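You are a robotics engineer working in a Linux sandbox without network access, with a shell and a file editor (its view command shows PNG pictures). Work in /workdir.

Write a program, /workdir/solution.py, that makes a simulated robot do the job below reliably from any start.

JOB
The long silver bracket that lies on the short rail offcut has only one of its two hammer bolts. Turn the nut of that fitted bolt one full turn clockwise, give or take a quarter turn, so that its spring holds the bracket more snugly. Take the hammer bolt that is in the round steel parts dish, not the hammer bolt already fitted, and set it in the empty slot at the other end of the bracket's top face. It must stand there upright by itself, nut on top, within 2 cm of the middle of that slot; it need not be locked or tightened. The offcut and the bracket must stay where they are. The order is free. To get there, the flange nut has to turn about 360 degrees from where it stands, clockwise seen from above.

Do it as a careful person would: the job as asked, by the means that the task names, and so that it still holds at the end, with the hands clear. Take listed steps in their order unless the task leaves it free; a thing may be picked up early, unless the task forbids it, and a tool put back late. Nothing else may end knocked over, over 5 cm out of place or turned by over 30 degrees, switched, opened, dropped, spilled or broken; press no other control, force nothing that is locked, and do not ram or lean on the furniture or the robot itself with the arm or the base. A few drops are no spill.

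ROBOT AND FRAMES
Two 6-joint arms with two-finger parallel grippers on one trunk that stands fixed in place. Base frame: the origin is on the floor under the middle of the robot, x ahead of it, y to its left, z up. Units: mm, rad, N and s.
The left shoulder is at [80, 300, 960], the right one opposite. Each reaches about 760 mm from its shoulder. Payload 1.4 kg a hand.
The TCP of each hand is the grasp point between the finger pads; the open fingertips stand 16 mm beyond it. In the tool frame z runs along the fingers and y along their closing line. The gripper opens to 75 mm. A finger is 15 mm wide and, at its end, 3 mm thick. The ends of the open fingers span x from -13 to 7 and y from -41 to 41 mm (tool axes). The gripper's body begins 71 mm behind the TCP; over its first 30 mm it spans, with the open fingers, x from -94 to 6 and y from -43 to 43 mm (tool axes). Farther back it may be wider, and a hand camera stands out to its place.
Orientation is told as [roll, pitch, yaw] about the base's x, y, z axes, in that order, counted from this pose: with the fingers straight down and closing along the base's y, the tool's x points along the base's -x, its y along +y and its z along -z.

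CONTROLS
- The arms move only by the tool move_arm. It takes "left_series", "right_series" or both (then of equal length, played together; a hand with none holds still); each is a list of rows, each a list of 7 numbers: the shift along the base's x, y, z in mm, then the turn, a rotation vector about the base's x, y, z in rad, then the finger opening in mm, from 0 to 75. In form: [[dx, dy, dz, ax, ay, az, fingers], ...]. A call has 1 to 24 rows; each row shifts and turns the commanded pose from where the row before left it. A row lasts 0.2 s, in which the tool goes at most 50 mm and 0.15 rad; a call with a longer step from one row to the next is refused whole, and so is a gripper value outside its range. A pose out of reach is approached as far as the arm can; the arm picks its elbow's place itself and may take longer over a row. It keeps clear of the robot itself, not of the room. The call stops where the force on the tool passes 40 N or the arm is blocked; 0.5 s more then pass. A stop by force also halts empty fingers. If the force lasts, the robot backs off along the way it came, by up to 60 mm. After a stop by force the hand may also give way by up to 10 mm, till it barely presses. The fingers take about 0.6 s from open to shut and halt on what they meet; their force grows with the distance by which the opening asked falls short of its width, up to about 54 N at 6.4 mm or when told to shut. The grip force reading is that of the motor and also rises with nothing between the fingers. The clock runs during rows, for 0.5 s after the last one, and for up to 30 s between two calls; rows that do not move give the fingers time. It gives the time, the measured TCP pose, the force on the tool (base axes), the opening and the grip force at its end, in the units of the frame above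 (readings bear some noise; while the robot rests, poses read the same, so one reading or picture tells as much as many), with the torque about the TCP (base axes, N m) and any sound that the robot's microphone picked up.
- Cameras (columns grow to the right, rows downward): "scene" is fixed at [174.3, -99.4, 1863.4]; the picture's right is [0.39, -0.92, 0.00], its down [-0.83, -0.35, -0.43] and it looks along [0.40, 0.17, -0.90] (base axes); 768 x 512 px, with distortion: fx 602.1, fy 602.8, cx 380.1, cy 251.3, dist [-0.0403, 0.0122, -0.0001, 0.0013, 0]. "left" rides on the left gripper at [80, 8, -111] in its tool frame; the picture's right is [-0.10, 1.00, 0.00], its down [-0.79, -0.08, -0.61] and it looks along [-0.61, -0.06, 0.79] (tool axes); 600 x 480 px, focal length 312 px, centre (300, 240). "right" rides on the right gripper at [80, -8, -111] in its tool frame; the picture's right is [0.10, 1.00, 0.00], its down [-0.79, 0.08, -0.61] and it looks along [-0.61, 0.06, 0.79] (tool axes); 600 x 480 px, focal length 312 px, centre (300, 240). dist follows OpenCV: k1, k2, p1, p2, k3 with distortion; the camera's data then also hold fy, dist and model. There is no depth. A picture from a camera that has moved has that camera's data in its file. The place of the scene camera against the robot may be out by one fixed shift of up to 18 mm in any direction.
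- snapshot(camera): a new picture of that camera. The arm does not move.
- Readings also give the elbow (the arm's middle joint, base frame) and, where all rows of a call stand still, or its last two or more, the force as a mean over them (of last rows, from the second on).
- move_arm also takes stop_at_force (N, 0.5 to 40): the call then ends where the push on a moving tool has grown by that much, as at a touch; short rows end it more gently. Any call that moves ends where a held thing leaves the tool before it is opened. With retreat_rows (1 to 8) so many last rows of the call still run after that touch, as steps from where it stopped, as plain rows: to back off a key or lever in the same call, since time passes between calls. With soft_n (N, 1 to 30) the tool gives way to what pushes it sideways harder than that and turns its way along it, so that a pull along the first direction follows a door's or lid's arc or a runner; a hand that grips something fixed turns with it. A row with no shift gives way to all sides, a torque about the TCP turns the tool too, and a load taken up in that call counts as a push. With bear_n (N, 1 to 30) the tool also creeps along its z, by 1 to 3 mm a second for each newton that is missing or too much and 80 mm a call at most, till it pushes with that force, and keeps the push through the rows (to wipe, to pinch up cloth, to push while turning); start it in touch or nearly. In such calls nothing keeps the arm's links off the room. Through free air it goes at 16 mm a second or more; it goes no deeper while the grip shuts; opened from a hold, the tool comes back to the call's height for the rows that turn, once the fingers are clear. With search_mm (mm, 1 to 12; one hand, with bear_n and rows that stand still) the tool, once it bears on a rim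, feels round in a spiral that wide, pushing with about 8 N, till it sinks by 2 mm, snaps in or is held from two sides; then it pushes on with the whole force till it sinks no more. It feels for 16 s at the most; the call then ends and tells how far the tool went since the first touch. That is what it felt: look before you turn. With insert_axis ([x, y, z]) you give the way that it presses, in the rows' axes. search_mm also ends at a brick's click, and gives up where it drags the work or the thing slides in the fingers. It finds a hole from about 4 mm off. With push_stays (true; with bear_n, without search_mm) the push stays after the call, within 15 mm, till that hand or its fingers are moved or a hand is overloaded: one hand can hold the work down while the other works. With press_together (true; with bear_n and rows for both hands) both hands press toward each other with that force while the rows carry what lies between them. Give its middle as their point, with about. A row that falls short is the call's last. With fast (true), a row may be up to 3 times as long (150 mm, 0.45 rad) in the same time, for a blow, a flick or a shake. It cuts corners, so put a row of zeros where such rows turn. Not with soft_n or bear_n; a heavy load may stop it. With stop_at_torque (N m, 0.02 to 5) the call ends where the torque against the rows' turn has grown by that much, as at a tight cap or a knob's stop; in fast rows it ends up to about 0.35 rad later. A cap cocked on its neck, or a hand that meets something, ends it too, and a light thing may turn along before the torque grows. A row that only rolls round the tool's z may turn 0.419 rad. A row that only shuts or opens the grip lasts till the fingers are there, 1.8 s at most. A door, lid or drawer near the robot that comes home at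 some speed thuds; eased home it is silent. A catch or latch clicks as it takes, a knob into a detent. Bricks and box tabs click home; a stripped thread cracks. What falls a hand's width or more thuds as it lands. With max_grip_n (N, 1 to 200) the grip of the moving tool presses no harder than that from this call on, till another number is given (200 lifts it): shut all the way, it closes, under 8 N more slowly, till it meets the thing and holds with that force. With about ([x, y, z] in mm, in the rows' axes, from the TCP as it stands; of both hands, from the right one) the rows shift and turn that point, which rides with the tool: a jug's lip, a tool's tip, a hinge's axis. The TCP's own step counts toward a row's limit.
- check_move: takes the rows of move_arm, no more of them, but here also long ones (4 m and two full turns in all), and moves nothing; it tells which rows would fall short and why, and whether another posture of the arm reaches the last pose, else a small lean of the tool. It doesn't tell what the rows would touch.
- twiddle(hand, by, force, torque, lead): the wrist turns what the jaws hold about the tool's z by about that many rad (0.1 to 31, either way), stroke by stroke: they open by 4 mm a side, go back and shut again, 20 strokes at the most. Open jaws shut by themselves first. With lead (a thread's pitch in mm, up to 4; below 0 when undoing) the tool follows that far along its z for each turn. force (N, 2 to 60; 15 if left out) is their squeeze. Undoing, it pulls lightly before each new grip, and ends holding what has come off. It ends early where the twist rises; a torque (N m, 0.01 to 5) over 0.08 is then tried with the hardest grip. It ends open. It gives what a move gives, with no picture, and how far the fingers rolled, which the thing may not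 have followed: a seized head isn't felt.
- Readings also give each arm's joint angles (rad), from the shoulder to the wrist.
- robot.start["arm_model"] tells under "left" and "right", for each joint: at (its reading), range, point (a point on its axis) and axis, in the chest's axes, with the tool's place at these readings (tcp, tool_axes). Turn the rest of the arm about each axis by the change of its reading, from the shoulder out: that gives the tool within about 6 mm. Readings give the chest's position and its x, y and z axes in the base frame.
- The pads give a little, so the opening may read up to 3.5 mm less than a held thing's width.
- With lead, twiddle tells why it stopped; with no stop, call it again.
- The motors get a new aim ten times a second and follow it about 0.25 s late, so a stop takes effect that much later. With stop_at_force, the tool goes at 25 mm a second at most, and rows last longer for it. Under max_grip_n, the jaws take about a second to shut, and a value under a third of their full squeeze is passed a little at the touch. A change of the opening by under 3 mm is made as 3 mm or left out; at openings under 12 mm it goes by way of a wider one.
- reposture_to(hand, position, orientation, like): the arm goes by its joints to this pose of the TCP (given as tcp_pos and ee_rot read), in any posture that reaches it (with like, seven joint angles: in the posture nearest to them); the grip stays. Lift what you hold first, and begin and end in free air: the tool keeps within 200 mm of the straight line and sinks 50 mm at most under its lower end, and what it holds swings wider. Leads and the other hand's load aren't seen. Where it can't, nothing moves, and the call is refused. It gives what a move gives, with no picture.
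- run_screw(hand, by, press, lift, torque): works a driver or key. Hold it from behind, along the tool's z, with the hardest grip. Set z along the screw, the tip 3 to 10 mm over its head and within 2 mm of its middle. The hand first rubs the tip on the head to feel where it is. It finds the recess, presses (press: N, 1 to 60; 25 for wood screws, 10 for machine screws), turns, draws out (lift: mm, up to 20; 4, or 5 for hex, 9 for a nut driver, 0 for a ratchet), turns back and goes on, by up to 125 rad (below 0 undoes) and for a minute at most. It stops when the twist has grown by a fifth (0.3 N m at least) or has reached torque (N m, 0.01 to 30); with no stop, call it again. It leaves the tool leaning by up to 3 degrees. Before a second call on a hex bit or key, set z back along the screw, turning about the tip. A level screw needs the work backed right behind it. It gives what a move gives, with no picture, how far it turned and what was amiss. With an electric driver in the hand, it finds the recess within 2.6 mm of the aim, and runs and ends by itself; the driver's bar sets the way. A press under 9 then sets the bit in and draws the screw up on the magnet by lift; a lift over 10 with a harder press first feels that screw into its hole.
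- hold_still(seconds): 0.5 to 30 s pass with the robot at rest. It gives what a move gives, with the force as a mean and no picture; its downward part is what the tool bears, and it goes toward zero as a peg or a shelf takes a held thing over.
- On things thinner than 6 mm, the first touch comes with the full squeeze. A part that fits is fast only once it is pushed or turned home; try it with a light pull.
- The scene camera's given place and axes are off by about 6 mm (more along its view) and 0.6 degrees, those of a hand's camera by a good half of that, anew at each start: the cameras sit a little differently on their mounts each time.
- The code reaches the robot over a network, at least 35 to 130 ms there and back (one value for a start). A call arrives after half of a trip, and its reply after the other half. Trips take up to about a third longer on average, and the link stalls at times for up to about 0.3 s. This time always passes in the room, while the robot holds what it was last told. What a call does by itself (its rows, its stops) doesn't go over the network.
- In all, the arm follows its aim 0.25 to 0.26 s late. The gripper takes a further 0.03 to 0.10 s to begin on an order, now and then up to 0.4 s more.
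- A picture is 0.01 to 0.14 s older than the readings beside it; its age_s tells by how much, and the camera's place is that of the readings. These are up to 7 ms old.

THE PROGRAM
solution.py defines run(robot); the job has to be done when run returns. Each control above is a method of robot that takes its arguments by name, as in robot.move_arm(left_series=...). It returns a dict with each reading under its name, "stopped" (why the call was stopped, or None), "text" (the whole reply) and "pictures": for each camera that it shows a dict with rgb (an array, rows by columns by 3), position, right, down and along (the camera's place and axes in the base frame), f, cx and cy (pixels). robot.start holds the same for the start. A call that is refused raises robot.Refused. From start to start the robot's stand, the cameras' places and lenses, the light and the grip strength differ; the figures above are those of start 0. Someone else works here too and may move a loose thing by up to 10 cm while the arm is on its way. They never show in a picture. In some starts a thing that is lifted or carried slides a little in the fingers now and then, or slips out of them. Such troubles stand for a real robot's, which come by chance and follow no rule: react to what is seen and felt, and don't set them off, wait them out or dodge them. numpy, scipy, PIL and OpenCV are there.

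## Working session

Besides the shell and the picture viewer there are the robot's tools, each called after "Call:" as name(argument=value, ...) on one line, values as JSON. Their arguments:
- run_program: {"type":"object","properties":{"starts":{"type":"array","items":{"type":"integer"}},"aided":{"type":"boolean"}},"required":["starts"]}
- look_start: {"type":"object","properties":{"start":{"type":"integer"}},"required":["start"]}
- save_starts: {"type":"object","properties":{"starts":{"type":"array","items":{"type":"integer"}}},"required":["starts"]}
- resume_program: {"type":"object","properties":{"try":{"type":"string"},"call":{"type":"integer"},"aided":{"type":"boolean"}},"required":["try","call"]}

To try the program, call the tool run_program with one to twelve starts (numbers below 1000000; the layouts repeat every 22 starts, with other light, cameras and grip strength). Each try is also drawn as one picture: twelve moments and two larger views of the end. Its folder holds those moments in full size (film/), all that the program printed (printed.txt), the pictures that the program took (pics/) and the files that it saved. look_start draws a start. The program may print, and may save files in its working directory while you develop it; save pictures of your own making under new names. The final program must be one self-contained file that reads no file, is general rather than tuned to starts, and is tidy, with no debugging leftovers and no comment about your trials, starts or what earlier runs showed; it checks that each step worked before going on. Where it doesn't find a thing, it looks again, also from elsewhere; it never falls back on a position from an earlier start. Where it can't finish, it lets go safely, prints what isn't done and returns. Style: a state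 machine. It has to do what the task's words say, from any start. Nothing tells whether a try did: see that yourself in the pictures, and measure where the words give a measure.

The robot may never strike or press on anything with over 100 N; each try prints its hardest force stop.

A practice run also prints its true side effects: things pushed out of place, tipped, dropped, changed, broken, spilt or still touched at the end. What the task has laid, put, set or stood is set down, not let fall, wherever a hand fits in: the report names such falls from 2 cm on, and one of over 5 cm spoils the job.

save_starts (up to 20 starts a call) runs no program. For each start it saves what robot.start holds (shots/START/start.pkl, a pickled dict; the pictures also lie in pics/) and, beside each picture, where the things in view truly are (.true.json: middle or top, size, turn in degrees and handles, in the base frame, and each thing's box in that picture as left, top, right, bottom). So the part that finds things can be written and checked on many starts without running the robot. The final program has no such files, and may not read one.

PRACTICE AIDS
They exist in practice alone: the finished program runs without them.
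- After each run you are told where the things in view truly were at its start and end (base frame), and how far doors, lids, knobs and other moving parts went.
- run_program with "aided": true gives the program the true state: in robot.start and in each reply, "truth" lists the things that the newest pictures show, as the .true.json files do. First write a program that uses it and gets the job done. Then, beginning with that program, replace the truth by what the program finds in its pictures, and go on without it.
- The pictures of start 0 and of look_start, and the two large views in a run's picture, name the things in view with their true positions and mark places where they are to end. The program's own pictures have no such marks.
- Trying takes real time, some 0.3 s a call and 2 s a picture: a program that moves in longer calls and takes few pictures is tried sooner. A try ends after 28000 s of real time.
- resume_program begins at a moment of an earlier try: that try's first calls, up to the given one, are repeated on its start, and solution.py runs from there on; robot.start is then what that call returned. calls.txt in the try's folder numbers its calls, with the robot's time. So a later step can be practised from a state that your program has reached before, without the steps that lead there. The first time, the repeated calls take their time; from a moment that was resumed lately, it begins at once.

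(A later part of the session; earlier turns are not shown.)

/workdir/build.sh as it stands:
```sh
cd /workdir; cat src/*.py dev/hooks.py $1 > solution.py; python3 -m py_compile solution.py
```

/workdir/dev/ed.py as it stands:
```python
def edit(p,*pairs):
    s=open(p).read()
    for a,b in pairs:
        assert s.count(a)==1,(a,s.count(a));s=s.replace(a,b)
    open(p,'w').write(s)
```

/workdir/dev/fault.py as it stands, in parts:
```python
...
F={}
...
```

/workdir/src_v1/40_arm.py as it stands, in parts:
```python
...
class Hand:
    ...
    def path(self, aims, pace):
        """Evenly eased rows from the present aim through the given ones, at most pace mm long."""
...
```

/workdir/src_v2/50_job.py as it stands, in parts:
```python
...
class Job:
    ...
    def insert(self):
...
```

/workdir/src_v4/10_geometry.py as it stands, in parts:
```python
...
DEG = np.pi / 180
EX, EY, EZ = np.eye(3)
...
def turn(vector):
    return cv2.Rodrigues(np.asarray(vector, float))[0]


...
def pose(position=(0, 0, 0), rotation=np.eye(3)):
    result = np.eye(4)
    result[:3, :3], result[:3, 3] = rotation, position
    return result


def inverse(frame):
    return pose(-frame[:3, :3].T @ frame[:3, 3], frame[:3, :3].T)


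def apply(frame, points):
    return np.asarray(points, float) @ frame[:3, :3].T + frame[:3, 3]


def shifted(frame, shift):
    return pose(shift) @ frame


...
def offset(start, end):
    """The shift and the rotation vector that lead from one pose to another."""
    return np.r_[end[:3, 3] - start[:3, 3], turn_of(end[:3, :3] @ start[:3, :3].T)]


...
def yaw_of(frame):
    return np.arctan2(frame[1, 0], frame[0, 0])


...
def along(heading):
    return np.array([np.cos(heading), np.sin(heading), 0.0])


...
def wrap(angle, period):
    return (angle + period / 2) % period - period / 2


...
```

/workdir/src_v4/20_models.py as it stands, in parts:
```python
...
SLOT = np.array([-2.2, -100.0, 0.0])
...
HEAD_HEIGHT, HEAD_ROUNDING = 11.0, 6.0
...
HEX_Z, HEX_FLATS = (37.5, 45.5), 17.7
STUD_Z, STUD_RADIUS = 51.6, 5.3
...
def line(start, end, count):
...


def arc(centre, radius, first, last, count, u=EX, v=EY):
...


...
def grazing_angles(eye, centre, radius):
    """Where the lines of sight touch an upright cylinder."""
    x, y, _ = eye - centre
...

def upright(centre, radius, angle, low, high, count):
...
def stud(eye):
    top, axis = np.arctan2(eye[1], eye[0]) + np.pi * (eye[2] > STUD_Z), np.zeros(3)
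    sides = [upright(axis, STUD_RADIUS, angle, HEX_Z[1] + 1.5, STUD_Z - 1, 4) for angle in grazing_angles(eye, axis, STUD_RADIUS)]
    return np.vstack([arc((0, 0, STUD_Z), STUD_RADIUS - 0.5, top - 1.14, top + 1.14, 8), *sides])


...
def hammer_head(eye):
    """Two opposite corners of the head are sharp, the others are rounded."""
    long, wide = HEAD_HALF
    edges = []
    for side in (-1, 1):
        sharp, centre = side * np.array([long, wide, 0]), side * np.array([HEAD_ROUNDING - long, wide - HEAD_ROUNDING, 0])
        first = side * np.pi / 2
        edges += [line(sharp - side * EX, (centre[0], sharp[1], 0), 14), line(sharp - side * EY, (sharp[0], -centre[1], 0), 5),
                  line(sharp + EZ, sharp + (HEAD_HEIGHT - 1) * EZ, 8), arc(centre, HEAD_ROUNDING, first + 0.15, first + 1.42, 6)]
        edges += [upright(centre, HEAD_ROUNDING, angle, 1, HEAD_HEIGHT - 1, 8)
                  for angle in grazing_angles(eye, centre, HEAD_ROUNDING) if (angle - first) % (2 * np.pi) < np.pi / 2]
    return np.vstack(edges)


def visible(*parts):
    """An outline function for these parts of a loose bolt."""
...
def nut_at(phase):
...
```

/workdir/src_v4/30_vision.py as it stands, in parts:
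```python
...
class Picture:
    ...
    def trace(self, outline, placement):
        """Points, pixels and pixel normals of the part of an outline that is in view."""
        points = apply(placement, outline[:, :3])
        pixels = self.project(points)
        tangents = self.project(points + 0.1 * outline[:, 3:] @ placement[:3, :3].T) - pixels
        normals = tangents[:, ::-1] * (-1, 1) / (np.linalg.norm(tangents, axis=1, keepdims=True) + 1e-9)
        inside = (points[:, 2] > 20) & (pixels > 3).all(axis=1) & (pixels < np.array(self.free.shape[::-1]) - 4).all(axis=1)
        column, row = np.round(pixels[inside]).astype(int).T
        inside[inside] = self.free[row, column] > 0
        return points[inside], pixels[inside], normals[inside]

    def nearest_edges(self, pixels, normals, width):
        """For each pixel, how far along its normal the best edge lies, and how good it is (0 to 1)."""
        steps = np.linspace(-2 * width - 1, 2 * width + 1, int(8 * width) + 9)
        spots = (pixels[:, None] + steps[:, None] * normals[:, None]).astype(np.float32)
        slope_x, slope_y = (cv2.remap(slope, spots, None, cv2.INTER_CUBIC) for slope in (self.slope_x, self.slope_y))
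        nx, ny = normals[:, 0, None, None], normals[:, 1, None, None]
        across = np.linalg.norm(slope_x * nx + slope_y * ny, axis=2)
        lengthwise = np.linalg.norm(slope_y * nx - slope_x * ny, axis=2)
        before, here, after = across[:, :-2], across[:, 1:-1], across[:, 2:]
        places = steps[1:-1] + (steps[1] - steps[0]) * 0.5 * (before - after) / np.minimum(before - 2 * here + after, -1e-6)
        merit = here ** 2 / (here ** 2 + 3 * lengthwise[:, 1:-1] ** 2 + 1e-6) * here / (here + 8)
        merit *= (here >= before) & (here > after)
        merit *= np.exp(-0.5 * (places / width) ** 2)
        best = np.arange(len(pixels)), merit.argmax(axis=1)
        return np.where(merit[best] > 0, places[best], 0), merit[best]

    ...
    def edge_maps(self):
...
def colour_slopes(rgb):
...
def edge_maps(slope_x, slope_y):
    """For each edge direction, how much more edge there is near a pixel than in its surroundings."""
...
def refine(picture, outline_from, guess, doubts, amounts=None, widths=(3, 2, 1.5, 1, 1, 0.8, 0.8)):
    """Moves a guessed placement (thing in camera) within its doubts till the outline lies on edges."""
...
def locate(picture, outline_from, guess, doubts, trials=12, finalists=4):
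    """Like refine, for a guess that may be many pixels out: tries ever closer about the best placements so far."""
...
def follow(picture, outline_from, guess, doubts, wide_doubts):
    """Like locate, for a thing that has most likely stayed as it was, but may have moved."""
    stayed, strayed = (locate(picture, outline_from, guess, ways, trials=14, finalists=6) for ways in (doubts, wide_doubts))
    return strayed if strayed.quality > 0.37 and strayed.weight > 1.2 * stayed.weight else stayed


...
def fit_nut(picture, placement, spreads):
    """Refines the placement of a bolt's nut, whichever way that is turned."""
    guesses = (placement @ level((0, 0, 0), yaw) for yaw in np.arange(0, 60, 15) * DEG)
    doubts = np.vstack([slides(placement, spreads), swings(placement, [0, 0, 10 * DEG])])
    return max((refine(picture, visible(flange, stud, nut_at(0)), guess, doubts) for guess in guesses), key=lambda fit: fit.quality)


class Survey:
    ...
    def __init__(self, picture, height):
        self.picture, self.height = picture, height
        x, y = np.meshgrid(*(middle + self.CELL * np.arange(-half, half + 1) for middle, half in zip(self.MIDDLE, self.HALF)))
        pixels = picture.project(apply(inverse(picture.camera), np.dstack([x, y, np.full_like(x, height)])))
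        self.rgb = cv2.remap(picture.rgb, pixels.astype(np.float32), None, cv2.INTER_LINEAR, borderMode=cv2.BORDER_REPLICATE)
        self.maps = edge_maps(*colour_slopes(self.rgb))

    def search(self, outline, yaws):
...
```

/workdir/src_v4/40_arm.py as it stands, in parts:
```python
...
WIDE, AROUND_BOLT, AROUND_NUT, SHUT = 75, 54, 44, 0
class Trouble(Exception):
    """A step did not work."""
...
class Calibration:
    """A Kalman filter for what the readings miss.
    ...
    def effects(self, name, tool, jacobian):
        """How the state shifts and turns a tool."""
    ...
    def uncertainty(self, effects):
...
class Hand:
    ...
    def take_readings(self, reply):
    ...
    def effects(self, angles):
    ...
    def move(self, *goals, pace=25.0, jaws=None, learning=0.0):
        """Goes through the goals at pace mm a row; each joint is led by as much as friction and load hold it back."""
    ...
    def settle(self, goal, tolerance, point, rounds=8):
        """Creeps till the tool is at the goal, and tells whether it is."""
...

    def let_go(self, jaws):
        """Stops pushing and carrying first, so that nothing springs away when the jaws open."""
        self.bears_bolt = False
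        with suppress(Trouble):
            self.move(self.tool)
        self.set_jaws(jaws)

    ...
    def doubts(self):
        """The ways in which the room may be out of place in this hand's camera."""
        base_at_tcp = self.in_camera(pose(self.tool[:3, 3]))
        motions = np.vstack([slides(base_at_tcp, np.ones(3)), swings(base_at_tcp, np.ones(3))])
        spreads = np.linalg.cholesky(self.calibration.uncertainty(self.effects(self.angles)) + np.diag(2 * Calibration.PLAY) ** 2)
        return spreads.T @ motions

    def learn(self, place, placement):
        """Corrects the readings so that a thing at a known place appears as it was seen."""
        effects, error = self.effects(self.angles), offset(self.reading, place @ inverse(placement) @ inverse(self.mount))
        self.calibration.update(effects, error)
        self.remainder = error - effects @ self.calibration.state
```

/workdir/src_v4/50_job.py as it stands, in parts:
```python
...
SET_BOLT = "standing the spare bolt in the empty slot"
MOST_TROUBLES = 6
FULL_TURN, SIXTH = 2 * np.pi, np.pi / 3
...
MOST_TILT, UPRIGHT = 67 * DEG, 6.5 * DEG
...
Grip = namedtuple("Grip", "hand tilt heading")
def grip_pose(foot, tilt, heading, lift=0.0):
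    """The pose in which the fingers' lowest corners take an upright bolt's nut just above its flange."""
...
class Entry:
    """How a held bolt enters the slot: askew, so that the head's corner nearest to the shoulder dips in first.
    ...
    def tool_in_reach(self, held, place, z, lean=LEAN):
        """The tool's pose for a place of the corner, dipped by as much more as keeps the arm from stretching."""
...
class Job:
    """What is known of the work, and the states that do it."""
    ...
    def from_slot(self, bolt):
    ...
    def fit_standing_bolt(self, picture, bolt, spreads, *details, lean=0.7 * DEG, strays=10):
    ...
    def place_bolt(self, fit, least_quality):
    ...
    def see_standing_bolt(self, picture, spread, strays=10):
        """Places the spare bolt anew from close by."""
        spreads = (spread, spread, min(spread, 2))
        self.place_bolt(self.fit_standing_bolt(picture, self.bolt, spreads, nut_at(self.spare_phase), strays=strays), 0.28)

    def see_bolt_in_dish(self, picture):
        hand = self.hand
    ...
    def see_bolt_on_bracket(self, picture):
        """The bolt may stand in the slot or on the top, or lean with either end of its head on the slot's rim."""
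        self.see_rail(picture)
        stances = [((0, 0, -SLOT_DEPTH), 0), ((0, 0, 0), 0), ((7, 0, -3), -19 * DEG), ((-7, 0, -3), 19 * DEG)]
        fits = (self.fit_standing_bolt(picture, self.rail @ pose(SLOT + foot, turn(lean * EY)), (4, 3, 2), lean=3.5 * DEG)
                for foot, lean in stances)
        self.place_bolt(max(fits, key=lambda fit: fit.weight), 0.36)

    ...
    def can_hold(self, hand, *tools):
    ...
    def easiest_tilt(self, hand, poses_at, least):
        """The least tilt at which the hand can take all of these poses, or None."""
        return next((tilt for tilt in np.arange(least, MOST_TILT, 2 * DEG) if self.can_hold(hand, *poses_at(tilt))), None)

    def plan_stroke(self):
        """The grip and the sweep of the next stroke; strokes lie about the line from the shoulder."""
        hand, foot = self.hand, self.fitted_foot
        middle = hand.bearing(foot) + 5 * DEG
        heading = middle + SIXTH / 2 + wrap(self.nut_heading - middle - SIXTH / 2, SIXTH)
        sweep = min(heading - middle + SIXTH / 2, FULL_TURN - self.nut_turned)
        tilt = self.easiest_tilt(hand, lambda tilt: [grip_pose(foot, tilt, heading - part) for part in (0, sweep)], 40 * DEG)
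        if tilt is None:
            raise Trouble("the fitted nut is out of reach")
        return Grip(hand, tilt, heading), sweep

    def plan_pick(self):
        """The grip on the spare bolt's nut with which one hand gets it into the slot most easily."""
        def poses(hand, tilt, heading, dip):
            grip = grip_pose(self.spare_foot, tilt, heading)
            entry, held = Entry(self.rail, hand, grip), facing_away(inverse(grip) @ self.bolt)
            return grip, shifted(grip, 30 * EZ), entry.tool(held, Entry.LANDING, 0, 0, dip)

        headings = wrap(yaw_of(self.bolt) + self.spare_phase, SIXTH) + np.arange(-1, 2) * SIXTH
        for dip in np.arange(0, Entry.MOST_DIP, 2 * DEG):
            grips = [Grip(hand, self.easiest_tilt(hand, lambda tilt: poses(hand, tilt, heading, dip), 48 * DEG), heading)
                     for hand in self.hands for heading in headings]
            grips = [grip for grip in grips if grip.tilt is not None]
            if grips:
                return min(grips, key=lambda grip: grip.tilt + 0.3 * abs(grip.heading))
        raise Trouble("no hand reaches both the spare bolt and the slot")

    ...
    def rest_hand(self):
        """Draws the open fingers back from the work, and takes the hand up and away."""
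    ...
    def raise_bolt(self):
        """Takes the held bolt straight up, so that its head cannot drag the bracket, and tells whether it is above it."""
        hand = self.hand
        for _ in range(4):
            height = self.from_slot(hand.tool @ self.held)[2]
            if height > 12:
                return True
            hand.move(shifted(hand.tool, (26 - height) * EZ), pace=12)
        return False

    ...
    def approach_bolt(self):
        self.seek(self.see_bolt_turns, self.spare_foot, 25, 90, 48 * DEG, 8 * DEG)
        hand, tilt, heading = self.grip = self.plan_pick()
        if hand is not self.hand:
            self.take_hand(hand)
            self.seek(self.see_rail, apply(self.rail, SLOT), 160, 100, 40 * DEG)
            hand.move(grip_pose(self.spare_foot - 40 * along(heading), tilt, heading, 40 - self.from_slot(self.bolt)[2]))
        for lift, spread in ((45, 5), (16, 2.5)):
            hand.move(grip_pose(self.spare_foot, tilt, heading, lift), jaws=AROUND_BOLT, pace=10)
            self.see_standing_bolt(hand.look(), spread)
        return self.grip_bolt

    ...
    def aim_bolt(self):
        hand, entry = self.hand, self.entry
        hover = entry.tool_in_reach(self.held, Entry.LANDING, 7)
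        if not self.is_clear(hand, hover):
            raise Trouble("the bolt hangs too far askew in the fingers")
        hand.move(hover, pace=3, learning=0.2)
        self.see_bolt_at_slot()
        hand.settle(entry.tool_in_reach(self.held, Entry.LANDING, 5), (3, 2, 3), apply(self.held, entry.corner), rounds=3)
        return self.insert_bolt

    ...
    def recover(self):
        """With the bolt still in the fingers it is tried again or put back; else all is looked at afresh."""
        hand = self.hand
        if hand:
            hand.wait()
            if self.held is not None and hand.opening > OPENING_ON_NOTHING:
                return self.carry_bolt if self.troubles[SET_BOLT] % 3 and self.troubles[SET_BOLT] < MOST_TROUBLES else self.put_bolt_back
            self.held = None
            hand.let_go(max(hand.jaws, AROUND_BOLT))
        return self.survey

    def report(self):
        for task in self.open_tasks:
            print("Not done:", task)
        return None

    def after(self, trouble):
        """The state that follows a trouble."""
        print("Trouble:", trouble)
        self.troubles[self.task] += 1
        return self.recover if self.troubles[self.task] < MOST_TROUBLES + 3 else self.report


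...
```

```bash
cd /workdir && python3 - <<'E'
import sys; sys.path.insert(0,'dev')
from ed import edit
edit('src/20_models.py',
("""    sides = [upright(axis, STUD_RADIUS, angle, HEX_Z[1] + 1.5, STUD_Z - 1, 4) for angle in grazing_angles(eye, axis, STUD_RADIUS)]
""","""    sides = [upright(axis, STUD_RADIUS, angle, HEX_Z[1] + 1.5, STUD_Z - 1, 4)
             for angle in grazing_angles(eye, axis, STUD_RADIUS)]
"""),
("""        sharp, centre = side * np.array([long, wide, 0]), side * np.array([HEAD_ROUNDING - long, wide - HEAD_ROUNDING, 0])
        first = side * np.pi / 2
        edges += [line(sharp - side * EX, (centre[0], sharp[1], 0), 14), line(sharp - side * EY, (sharp[0], -centre[1], 0), 5),
                  line(sharp + EZ, sharp + (HEAD_HEIGHT - 1) * EZ, 8), arc(centre, HEAD_ROUNDING, first + 0.15, first + 1.42, 6)]
""","""        sharp = side * np.array([long, wide, 0])
        centre = side * np.array([HEAD_ROUNDING - long, wide - HEAD_ROUNDING, 0])
        first = side * np.pi / 2
        edges += [line(sharp - side * EX, (centre[0], sharp[1], 0), 14),
                  line(sharp - side * EY, (sharp[0], -centre[1], 0), 5),
                  line(sharp + EZ, sharp + (HEAD_HEIGHT - 1) * EZ, 8),
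                  arc(centre, HEAD_ROUNDING, first + 0.15, first + 1.42, 6)]
"""))
edit('src/30_vision.py',
("""        inside = (points[:, 2] > 20) & (pixels > 3).all(axis=1) & (pixels < np.array(self.free.shape[::-1]) - 4).all(axis=1)
""","""        size = np.array(self.free.shape[::-1])
        inside = (points[:, 2] > 20) & ((pixels > 3) & (pixels < size - 4)).all(axis=1)
"""),
("""        places = steps[1:-1] + (steps[1] - steps[0]) * 0.5 * (before - after) / np.minimum(before - 2 * here + after, -1e-6)
""","""        curvature = np.minimum(before - 2 * here + after, -1e-6)
        places = steps[1:-1] + (steps[1] - steps[0]) * 0.5 * (before - after) / curvature
"""),
("""    stayed, strayed = (locate(picture, outline_from, guess, ways, trials=14, finalists=6) for ways in (doubts, wide_doubts))
""","""    stayed = locate(picture, outline_from, guess, doubts, trials=14, finalists=6)
    strayed = locate(picture, outline_from, guess, wide_doubts, trials=14, finalists=6)
"""),
("""    return max((refine(picture, visible(flange, stud, nut_at(0)), guess, doubts) for guess in guesses), key=lambda fit: fit.quality)
""","""    fits = (refine(picture, visible(flange, stud, nut_at(0)), guess, doubts) for guess in guesses)
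    return max(fits, key=lambda fit: fit.quality)
"""),
("""        self.picture, self.height = picture, height
        x, y = np.meshgrid(*(middle + self.CELL * np.arange(-half, half + 1) for middle, half in zip(self.MIDDLE, self.HALF)))
""","""        self.height = height
        x, y = np.meshgrid(*(middle + self.CELL * np.arange(-half, half + 1)
                             for middle, half in zip(self.MIDDLE, self.HALF)))
"""),
("""        self.rgb = cv2.remap(picture.rgb, pixels.astype(np.float32), None, cv2.INTER_LINEAR, borderMode=cv2.BORDER_REPLICATE)
        self.maps = edge_maps(*colour_slopes(self.rgb))
""","""        rgb = cv2.remap(picture.rgb, pixels.astype(np.float32), None, cv2.INTER_LINEAR, borderMode=cv2.BORDER_REPLICATE)
        self.maps = edge_maps(*colour_slopes(rgb))
"""))
edit('src/40_arm.py',
("""        spreads = np.linalg.cholesky(self.calibration.uncertainty(self.effects(self.angles)) + np.diag(2 * Calibration.PLAY) ** 2)
        return spreads.T @ motions
""","""        covariance = self.calibration.uncertainty(self.effects(self.angles)) + np.diag(2 * Calibration.PLAY) ** 2
        return np.linalg.cholesky(covariance).T @ motions
"""),
("""        effects, error = self.effects(self.angles), offset(self.reading, place @ inverse(placement) @ inverse(self.mount))
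""","""        effects = self.effects(self.angles)
        error = offset(self.reading, place @ inverse(placement) @ inverse(self.mount))
"""),
("""    def let_go(self, jaws):
""","""    def lower_to_touch(self):
        rows = [[0, 0, -8, 0, 0, 0, float(self.jaws)]] * 24
        self.take_readings(self.robot.move_arm(**{self.name + "_series": rows}, stop_at_force=18))
        self.aim, self.aim_is_known = self.reading, False

    def let_go(self, jaws):
"""))
edit('src/50_job.py',
("""        spreads = (spread, spread, min(spread, 2))
        self.place_bolt(self.fit_standing_bolt(picture, self.bolt, spreads, nut_at(self.spare_phase), strays=strays), 0.28)
""","""        spreads = (spread, spread, min(spread, 2))
        fit = self.fit_standing_bolt(picture, self.bolt, spreads, nut_at(self.spare_phase), strays=strays)
        self.place_bolt(fit, 0.28)
"""),
("""        fits = (self.fit_standing_bolt(picture, self.rail @ pose(SLOT + foot, turn(lean * EY)), (4, 3, 2), lean=3.5 * DEG)
                for foot, lean in stances)
""","""        guesses = (self.rail @ pose(SLOT + foot, turn(lean * EY)) for foot, lean in stances)
        fits = (self.fit_standing_bolt(picture, guess, (4, 3, 2), lean=3.5 * DEG) for guess in guesses)
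"""),
("""        return next((tilt for tilt in np.arange(least, MOST_TILT, 2 * DEG) if self.can_hold(hand, *poses_at(tilt))), None)
""","""        tilts = np.arange(least, MOST_TILT, 2 * DEG)
        return next((tilt for tilt in tilts if self.can_hold(hand, *poses_at(tilt))), None)
"""),
("""        tilt = self.easiest_tilt(hand, lambda tilt: [grip_pose(foot, tilt, heading - part) for part in (0, sweep)], 40 * DEG)
""","""        ends = (heading, heading - sweep)
        tilt = self.easiest_tilt(hand, lambda tilt: [grip_pose(foot, tilt, end) for end in ends], 40 * DEG)
"""),
("""        headings = wrap(yaw_of(self.bolt) + self.spare_phase, SIXTH) + np.arange(-1, 2) * SIXTH
        for dip in np.arange(0, Entry.MOST_DIP, 2 * DEG):
            grips = [Grip(hand, self.easiest_tilt(hand, lambda tilt: poses(hand, tilt, heading, dip), 48 * DEG), heading)
                     for hand in self.hands for heading in headings]
""","""        def easiest_grip(hand, heading, dip):
            return Grip(hand, self.easiest_tilt(hand, lambda tilt: poses(hand, tilt, heading, dip), 48 * DEG), heading)

        headings = wrap(yaw_of(self.bolt) + self.spare_phase, SIXTH) + np.arange(-1, 2) * SIXTH
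        for dip in np.arange(0, Entry.MOST_DIP, 2 * DEG):
            grips = [easiest_grip(hand, heading, dip) for hand in self.hands for heading in headings]
"""),
('''"""Takes the held bolt straight up, so that its head cannot drag the bracket, and tells whether it is above it."""''',
 '''"""Takes the held bolt straight up, so that its head cannot drag the bracket; tells whether it is above it."""'''),
("""            hand.move(grip_pose(self.spare_foot - 40 * along(heading), tilt, heading, 40 - self.from_slot(self.bolt)[2]))
""","""            lift = 40 - self.from_slot(self.bolt)[2]
            hand.move(grip_pose(self.spare_foot - 40 * along(heading), tilt, heading, lift))
"""),
("""        hand.settle(entry.tool_in_reach(self.held, Entry.LANDING, 5), (3, 2, 3), apply(self.held, entry.corner), rounds=3)
""","""        hover = entry.tool_in_reach(self.held, Entry.LANDING, 5)
        hand.settle(hover, (3, 2, 3), apply(self.held, entry.corner), rounds=3)
"""),
("""                return self.carry_bolt if self.troubles[SET_BOLT] % 3 and self.troubles[SET_BOLT] < MOST_TROUBLES else self.put_bolt_back
""","""                troubles = self.troubles[SET_BOLT]
                return self.carry_bolt if troubles % 3 and troubles < MOST_TROUBLES else self.put_bolt_back
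"""),
("""    def report(self):
""","""    def give_up(self):
        \"\"\"Lowers a held bolt till it rests on something, lets go and takes the hand away, as far as that works.\"\"\"
        if self.hand:
            with suppress(Trouble, self.robot.Refused):
                if self.held is not None:
                    self.hand.lower_to_touch()
                self.hand.let_go(max(self.hand.jaws, AROUND_BOLT))
                self.rest_hand()
        return self.report

    def report(self):
"""),
("""MOST_TROUBLES + 3 else self.report""","""MOST_TROUBLES + 3 else self.give_up"""))
s=open('dev/fault.py').read()
s+='''
_cb=Job.carry_bolt
def carry_bolt(s):
    if F['name']=='giveup': raise Trouble('injected')
    return _cb(s)
Job.carry_bolt=carry_bolt
_pb=Job.put_bolt_back
def put_bolt_back(s):
    if F['name']=='giveup': raise Trouble('injected')
    return _pb(s)
Job.put_bolt_back=put_bolt_back
'''
open('dev/fault.py','w').write(s)
E
awk 'length>120 {print FILENAME":"FNR": "length}' src/*.py
echo "giveup giveup" > dev/faults.txt; rm -rf dev/taken; mkdir dev/taken; sh build.sh dev/fault.py
```

```text
(no output)
```

Call:
run_program(starts=[1,2])

```text
start 1: the program ran to its end; ended at 65 s after 42 calls; force stops 0; side effects: none; picture: runs/028_start1/film.png
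truly, at the start (base frame, mm): flange nut middle [535.0, 112.0, 976.0], turned to 0.0 degrees (shut 0.0, open 1438.0); hammer bolt middle [560.0, -170.0, 890.0], turned 180.0 degrees; long bracket middle [519.0, 62.0, 916.0], turned 90.0 degrees; sprung washer middle [560.0, -170.0, 878.0], slid to -0.0 (shut 0.0, open 18.0); flange nut middle [560.0, -170.0, 904.0], turned to 0.0 degrees (shut 0.0, open 1438.0); steel parts dish middle [560.0, -170.0, 871.0], turned 180.0 degrees; rail offcut middle [535.0, 112.0, 900.0], turned 90.0 degrees; hammer bolt middle [535.0, 112.0, 962.0], turned -180.0 degrees; sprung washer middle [535.0, 112.0, 961.0], slid to 11.0 (shut 0.0, open 18.0); short bracket middle [720.0, -20.0, 856.0], turned -110.0 degrees; ring spanner middle [747.0, 204.0, 854.0], turned -168.0 degrees
truly, at the end (base frame, mm): flange nut middle [535.0, 112.0, 976.0], turned to 0.0 degrees (shut 0.0, open 1438.0); hammer bolt middle [609.0, -157.0, 890.0], turned 179.0 degrees; long bracket middle [519.0, 62.0, 916.0], turned 90.0 degrees; rail offcut middle [535.0, 112.0, 900.0], turned 90.0 degrees; hammer bolt middle [535.0, 112.0, 962.0], turned -180.0 degrees; sprung washer middle [535.0, 112.0, 961.0], slid to 11.0 (shut 0.0, open 18.0); steel parts dish middle [572.0, -165.0, 871.0], turned 177.0 degrees; flange nut middle [609.0, -157.0, 904.0], turned to 0.0 degrees (shut 0.0, open 1438.0); sprung washer middle [609.0, -157.0, 878.0], slid to -0.0 (shut 0.0, open 18.0); ring spanner middle [747.0, 204.0, 854.0], turned -168.0 degrees
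truly, parts that move: flange nut turns from 0 (shut) to 1438 (open) degrees: 0 at the start, 0 to 0 on the way, 0 at the end; sprung washer slides from 0 (shut) to 18 (open) mm: -0 at the start, -0 to 11 on the way, -0 at the end; flange nut turns from 0 (shut) to 1438 (open) degrees: 0 at the start, 0 to 0 on the way, -0 at the end; flange nut turns from 0 (shut) to 1438 (open) degrees: 0 at the start, 0 to 0 on the way, 0 at the end; flange nut turns from 0 (shut) to 1438 (open) degrees: 0 at the start, 0 to 0 on the way, 0 at the end; flange nut turns from 0 (shut) to 1438 (open) degrees: 0 at the start, 0 to 0 on the way, 0 at the end; flange nut turns from 0 (shut) to 1438 (open) degrees: 0 at the start, 0 to 0 on the way, 0 at the end; flange nut turns from 0 (shut) to 1438 (open) degrees: 0 at the start, 0 to 0 on the way, 0 at the end
FAULT giveup
Trouble: injected
Trouble: injected
Trouble: injected
Trouble: injected
Trouble: injected
Trouble: injected
Trouble: injected
Trouble: injected
Trouble: injected
Not done: standing the spare bolt in the empty slot

start 2: the program ran to its end; ended at 70 s after 45 calls; force stops 0; side effects: none; picture: runs/028_start2/film.png
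truly, at the start (base frame, mm): flange nut middle [535.0, 162.0, 976.0], turned to 0.0 degrees (shut 0.0, open 1438.0); hammer bolt middle [560.0, -120.0, 890.0], turned 180.0 degrees; long bracket middle [519.0, 112.0, 916.0], turned 90.0 degrees; sprung washer middle [560.0, -120.0, 878.0], slid to -0.0 (shut 0.0, open 18.0); flange nut middle [560.0, -120.0, 904.0], turned to 0.0 degrees (shut 0.0, open 1438.0); steel parts dish middle [560.0, -120.0, 871.0], turned 180.0 degrees; rail offcut middle [535.0, 162.0, 900.0], turned 90.0 degrees; hammer bolt middle [535.0, 162.0, 962.0], turned -180.0 degrees; sprung washer middle [535.0, 162.0, 961.0], slid to 11.0 (shut 0.0, open 18.0); ring spanner middle [747.0, 254.0, 854.0], turned -168.0 degrees
truly, at the end (base frame, mm): flange nut middle [535.0, 162.0, 976.0], turned to 0.0 degrees (shut 0.0, open 1438.0); hammer bolt middle [604.0, -100.0, 890.0], turned -180.0 degrees; long bracket middle [519.0, 112.0, 916.0], turned 90.0 degrees; rail offcut middle [535.0, 162.0, 900.0], turned 90.0 degrees; hammer bolt middle [535.0, 162.0, 962.0], turned -180.0 degrees; sprung washer middle [535.0, 162.0, 961.0], slid to 11.0 (shut 0.0, open 18.0); steel parts dish middle [567.0, -116.0, 871.0], turned 177.0 degrees; flange nut middle [604.0, -100.0, 904.0], turned to 0.0 degrees (shut 0.0, open 1438.0); sprung washer middle [604.0, -100.0, 878.0], slid to -0.0 (shut 0.0, open 18.0); ring spanner middle [747.0, 254.0, 854.0], turned -168.0 degrees
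truly, parts that move: flange nut turns from 0 (shut) to 1438 (open) degrees: 0 at the start, 0 to 0 on the way, 0 at the end; sprung washer slides from 0 (shut) to 18 (open) mm: -0 at the start, -0 to 11 on the way, -0 at the end; flange nut turns from 0 (shut) to 1438 (open) degrees: 0 at the start, 0 to 0 on the way, 0 at the end; flange nut turns from 0 (shut) to 1438 (open) degrees: 0 at the start, 0 to 0 on the way, 0 at the end; flange nut turns from 0 (shut) to 1438 (open) degrees: 0 at the start, 0 to 0 on the way, 0 at the end; flange nut turns from 0 (shut) to 1438 (open) degrees: -0 at the start, -0 to -0 on the way, -0 at the end; flange nut turns from 0 (shut) to 1438 (open) degrees: 0 at the start, 0 to 0 on the way, 0 at the end
FAULT giveup
Trouble: injected
Trouble: injected
Trouble: injected
Trouble: injected
Trouble: injected
Trouble: injected
Trouble: injected
Trouble: injected
Trouble: injected
Not done: standing the spare bolt in the empty slot
```

```bash
cd /workdir && tail -n 14 runs/028_start1/notes.txt | cut -c1-200; python3 - <<'E'
import pickle,numpy as np
np.set_printoptions(suppress=True,precision=2)
for r in ('028_start1','028_start2'):
    L=pickle.load(open(f'runs/{r}/log.pkl','rb'))['log']
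    for e in L[-9:]:
        if 'right_tcp_pos' in e: print(e['n'],e['call'],e['right_tcp_pos'],e['right_ee_rot'],e['right_ft_force'],e['right_opening'],e.get('stopped'),list(e['kw']))
E
```

```text
[28] == recover
[29] == recover
[30] == recover
[31] == recover
[32] == recover
[33] == recover
[34] == recover
[35] == recover
[37] STOPPED stopped in row 23 (right hand): the force on the tool changed by as much as was asked; the commanded pose now lies on the row's line, as far along as the tool got
[38] moved [0.  0.1 0.1] [0.  0.  0.1] elbow 1.93 [-2.9, -0.3, 1.0] [0.01, -0.08, -0.03]
[39] jaws 54 53.60 [-0.8, -0.5, 0.9] [0.01, -0.06, -0.01] []
[40] moved [ -6.9  -1.3 -16.9] [-0.2  3.8  0. ] elbow 2.02 [-0.1, 0.8, 0.0] [-0.03, 0.02, 0.01]
[41] jaws 75 74.70 [-0.2, 0.1, -1.3] [0.03, -0.01, 0.0] []
[42] == report
34 hold_still [553.0, -170.1, 959.1] [0.056, -0.866, 0.183] [1.5, -0.6, -3.9] 16.7 None ['seconds']
35 hold_still [553.0, -170.1, 959.2] [0.056, -0.866, 0.183] [1.7, 0.1, -3.4] 16.7 None ['seconds']
36 hold_still [553.1, -170.1, 959.4] [0.056, -0.866, 0.183] [0.0, -0.6, -4.3] 16.7 None ['seconds']
37 move_arm [618.3, -157.5, 922.2] [0.143, -1.304, 0.096] [-0.9, 0.1, 1.6] 16.7 stopped in row 23 (right hand): the force on the tool changed by as much as was asked; the commanded pose now lies on the row's line, as far along as the tool got ['right_series', 'stop_at_force']
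38 move_arm [618.3, -157.4, 922.3] [0.145, -1.304, 0.096] [-2.9, -0.3, 1.0] 16.7 None ['right_series']
39 move_arm [614.3, -158.0, 914.0] [0.126, -1.265, 0.115] [-0.8, -0.5, 0.9] 53.6 None ['right_series']
40 move_arm [320.5, -305.1, 1007.4] [0.04, -0.49, -0.012] [-0.1, 0.8, 0.0] 53.6 None ['right_series']
41 move_arm [320.5, -304.8, 1007.4] [0.04, -0.49, -0.011] [-0.2, 0.1, -1.3] 74.7 None ['right_series']
42 reposture_to [326.6, -304.5, 1017.9] [0.038, -0.527, -0.009] [0.0, 0.8, -2.8] 74.7 None ['hand', 'position', 'orientation', 'like']
37 hold_still [551.7, -119.2, 957.1] [-0.039, -0.93, 0.258] [1.7, -0.8, -3.9] 16.8 None ['seconds']
38 hold_still [551.8, -119.1, 957.3] [-0.039, -0.93, 0.258] [0.5, -0.1, -3.5] 16.8 None ['seconds']
39 move_arm [606.6, -101.0, 919.4] [0.096, -1.307, 0.113] [-1.9, 0.6, 0.1] 16.8 stopped in row 21 (right hand): the force on the tool changed by as much as was asked; the commanded pose now lies on the row's line, as far along as the tool got ['right_series', 'stop_at_force']
40 move_arm [606.5, -100.7, 919.4] [0.098, -1.307, 0.113] [-0.4, -0.4, 0.1] 16.8 None ['right_series']
41 move_arm [605.0, -100.8, 916.1] [0.085, -1.291, 0.127] [-1.2, -0.9, 1.3] 53.6 None ['right_series']
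42 move_arm [338.6, -290.6, 1020.0] [-0.005, -0.563, 0.072] [-3.6, 0.3, -4.0] 53.6 None ['right_series']
43 move_arm [328.0, -302.9, 1018.7] [-0.009, -0.504, 0.065] [-3.7, 2.0, -4.5] 53.6 None ['right_series']
44 move_arm [327.9, -303.1, 1018.9] [-0.01, -0.503, 0.063] [-2.5, 0.2, -2.6] 74.8 None ['right_series']
45 reposture_to [330.9, -303.9, 1024.8] [-0.012, -0.52, 0.063] [-0.9, 0.1, -1.9] 74.8 None ['hand', 'position', 'orientation', 'like']
```

View /workdir/runs/028_start1/film.png

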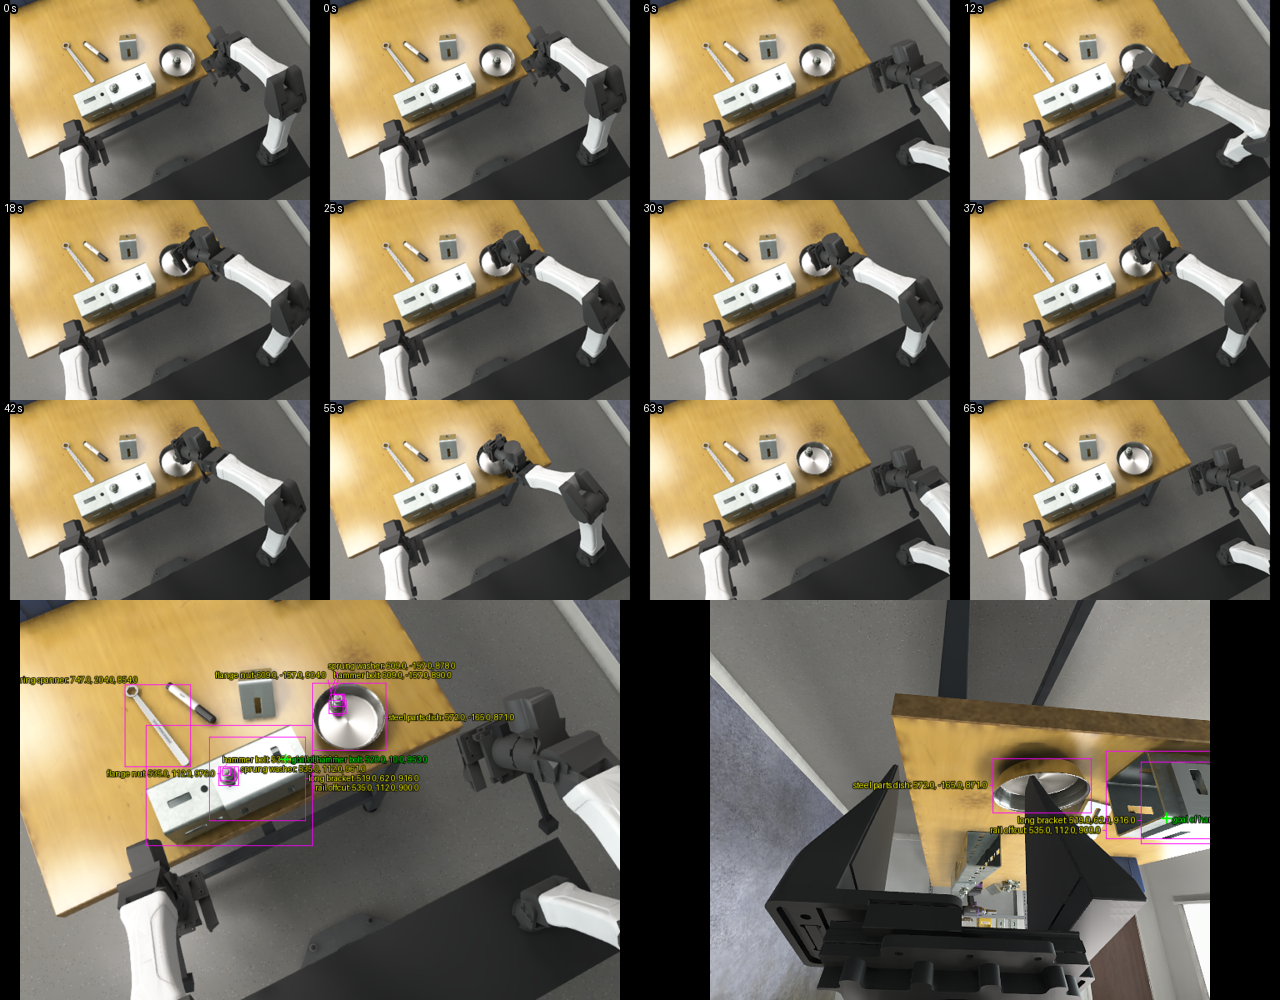

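```bash
cd /workdir && python3 - <<'E'
import sys; sys.path.insert(0,'dev')
from ed import edit
edit('src/40_arm.py',
("""        rows = [[0, 0, -8, 0, 0, 0, float(self.jaws)]] * 24
        self.take_readings(self.robot.move_arm(**{self.name + "_series": rows}, stop_at_force=18))
        self.aim, self.aim_is_known = self.reading, False
""","""        \"\"\"Goes down step by step till the tool no longer follows.\"\"\"
        for _ in range(16):
            before = self.tool
            self.move(shifted(before, -12 * EZ), pace=3)
            if offset(before, self.tool)[2] > -4:
                break
"""))
E
echo "giveup giveup" > dev/faults.txt; rm -rf dev/taken; mkdir dev/taken; sh build.sh dev/fault.py
```

```text
(no output)
```

Call:
run_program(starts=[1,3])

```text
start 1: the program ran to its end; ended at 64 s after 46 calls; force stops 0; side effects: none; picture: runs/029_start1/film.png
truly, at the start (base frame, mm): flange nut middle [535.0, 112.0, 976.0], turned to 0.0 degrees (shut 0.0, open 1438.0); hammer bolt middle [560.0, -170.0, 890.0], turned 180.0 degrees; long bracket middle [519.0, 62.0, 916.0], turned 90.0 degrees; sprung washer middle [560.0, -170.0, 878.0], slid to -0.0 (shut 0.0, open 18.0); flange nut middle [560.0, -170.0, 904.0], turned to 0.0 degrees (shut 0.0, open 1438.0); steel parts dish middle [560.0, -170.0, 871.0], turned 180.0 degrees; rail offcut middle [535.0, 112.0, 900.0], turned 90.0 degrees; hammer bolt middle [535.0, 112.0, 962.0], turned -180.0 degrees; sprung washer middle [535.0, 112.0, 961.0], slid to 11.0 (shut 0.0, open 18.0); short bracket middle [720.0, -20.0, 856.0], turned -110.0 degrees; ring spanner middle [747.0, 204.0, 854.0], turned -168.0 degrees
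truly, at the end (base frame, mm): flange nut middle [535.0, 112.0, 976.0], turned to 0.0 degrees (shut 0.0, open 1438.0); hammer bolt middle [566.0, -169.0, 890.0], turned -180.0 degrees; long bracket middle [519.0, 62.0, 916.0], turned 90.0 degrees; rail offcut middle [535.0, 112.0, 900.0], turned 90.0 degrees; flange nut middle [566.0, -169.0, 904.0], turned to -0.0 degrees (shut 0.0, open 1438.0); hammer bolt middle [535.0, 112.0, 962.0], turned -180.0 degrees; sprung washer middle [535.0, 112.0, 961.0], slid to 11.0 (shut 0.0, open 18.0); sprung washer middle [566.0, -169.0, 878.0], slid to -0.0 (shut 0.0, open 18.0); steel parts dish middle [560.0, -170.0, 871.0], turned -180.0 degrees; ring spanner middle [747.0, 204.0, 854.0], turned -168.0 degrees
truly, parts that move: flange nut turns from 0 (shut) to 1438 (open) degrees: 0 at the start, 0 to 0 on the way, 0 at the end; sprung washer slides from 0 (shut) to 18 (open) mm: -0 at the start, -0 to 11 on the way, -0 at the end; flange nut turns from 0 (shut) to 1438 (open) degrees: 0 at the start, 0 to 0 on the way, -0 at the end; flange nut turns from 0 (shut) to 1438 (open) degrees: 0 at the start, 0 to 0 on the way, 0 at the end; flange nut turns from 0 (shut) to 1438 (open) degrees: 0 at the start, 0 to 0 on the way, 0 at the end; flange nut turns from 0 (shut) to 1438 (open) degrees: 0 at the start, 0 to 0 on the way, 0 at the end; flange nut turns from 0 (shut) to 1438 (open) degrees: 0 at the start, 0 to 0 on the way, 0 at the end; flange nut turns from 0 (shut) to 1438 (open) degrees: 0 at the start, 0 to 0 on the way, 0 at the end
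FAULT giveup
Trouble: injected
Trouble: injected
Trouble: injected
Trouble: injected
Trouble: injected
Trouble: injected
Trouble: injected
Trouble: injected
Trouble: injected
Not done: standing the spare bolt in the empty slot

start 3: the program ran to its end; ended at 68 s after 48 calls; force stops 0; side effects: none; picture: runs/029_start3/film.png
truly, at the start (base frame, mm): flange nut middle [585.0, 212.0, 976.0], turned to 0.0 degrees (shut 0.0, open 1438.0); hammer bolt middle [610.0, -70.0, 890.0], turned 180.0 degrees; long bracket middle [569.0, 162.0, 916.0], turned 90.0 degrees; rail offcut middle [585.0, 212.0, 900.0], turned 90.0 degrees; hammer bolt middle [585.0, 212.0, 962.0], turned -180.0 degrees; sprung washer middle [585.0, 212.0, 961.0], slid to 11.0 (shut 0.0, open 18.0); sprung washer middle [610.0, -70.0, 878.0], slid to -0.0 (shut 0.0, open 18.0); flange nut middle [610.0, -70.0, 904.0], turned to 0.0 degrees (shut 0.0, open 1438.0); steel parts dish middle [610.0, -70.0, 871.0], turned 180.0 degrees; ring spanner middle [797.0, 304.0, 854.0], turned -168.0 degrees; marker pen middle [810.0, 220.0, 859.0], turned -155.0 degrees; short bracket middle [770.0, 80.0, 856.0], turned -110.0 degrees
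truly, at the end (base frame, mm): flange nut middle [585.0, 212.0, 976.0], turned to 0.0 degrees (shut 0.0, open 1438.0); hammer bolt middle [616.0, -67.0, 890.0], turned -179.0 degrees; long bracket middle [569.0, 162.0, 916.0], turned 90.0 degrees; rail offcut middle [585.0, 212.0, 900.0], turned 90.0 degrees; hammer bolt middle [585.0, 212.0, 962.0], turned -180.0 degrees; sprung washer middle [585.0, 212.0, 961.0], slid to 11.0 (shut 0.0, open 18.0); flange nut middle [616.0, -67.0, 904.0], turned to -0.0 degrees (shut 0.0, open 1438.0); sprung washer middle [616.0, -67.0, 878.0], slid to -0.0 (shut 0.0, open 18.0); steel parts dish middle [610.0, -70.0, 871.0], turned -180.0 degrees; ring spanner middle [797.0, 304.0, 854.0], turned -168.0 degrees; marker pen middle [810.0, 220.0, 859.0], turned -155.0 degrees; short bracket middle [770.0, 80.0, 856.0], turned -110.0 degrees
truly, parts that move: flange nut turns from 0 (shut) to 1438 (open) degrees: 0 at the start, 0 to 0 on the way, 0 at the end; sprung washer slides from 0 (shut) to 18 (open) mm: 11 at the start, -0 to 11 on the way, -0 at the end; flange nut turns from 0 (shut) to 1438 (open) degrees: 0 at the start, 0 to 0 on the way, -0 at the end; flange nut turns from 0 (shut) to 1438 (open) degrees: 0 at the start, 0 to 0 on the way, 0 at the end; flange nut turns from 0 (shut) to 1438 (open) degrees: 0 at the start, 0 to 0 on the way, 0 at the end; flange nut turns from 0 (shut) to 1438 (open) degrees: 0 at the start, 0 to 0 on the way, 0 at the end; flange nut turns from 0 (shut) to 1438 (open) degrees: 0 at the start, 0 to 0 on the way, 0 at the end; flange nut turns from 0 (shut) to 1438 (open) degrees: 0 at the start, 0 to 0 on the way, 0 at the end
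FAULT giveup
Trouble: injected
Trouble: injected
Trouble: injected
Trouble: injected
Trouble: injected
Trouble: injected
Trouble: injected
Trouble: injected
Trouble: injected
Not done: standing the spare bolt in the empty slot
```

```bash
cd /workdir && cat src/*.py > solution.py && python3 -m py_compile solution.py && grep -nE "open\(|pickle|truth|note\(|import os" solution.py; wc -l solution.py; md5sum solution.py; ls runs | sed 's/.*start//' | sort -n | uniq | tr '\n' ' '
```

```text
1350 solution.py
abfbbe4869fea01f2822060a2e810353  solution.py
0 1 2 3 4 5 6 7 8 9 10 11 12 13 14 15 16 17 18 19 20 21 22 23 25 26 27 28 29 30 31 32 33 34 35 36 37 38 44 47 50 66 69 72 1001 2002 3003 11000 11003 11006 40004 60007 70008 80009 90010 220000 220003 220006 500005 
```

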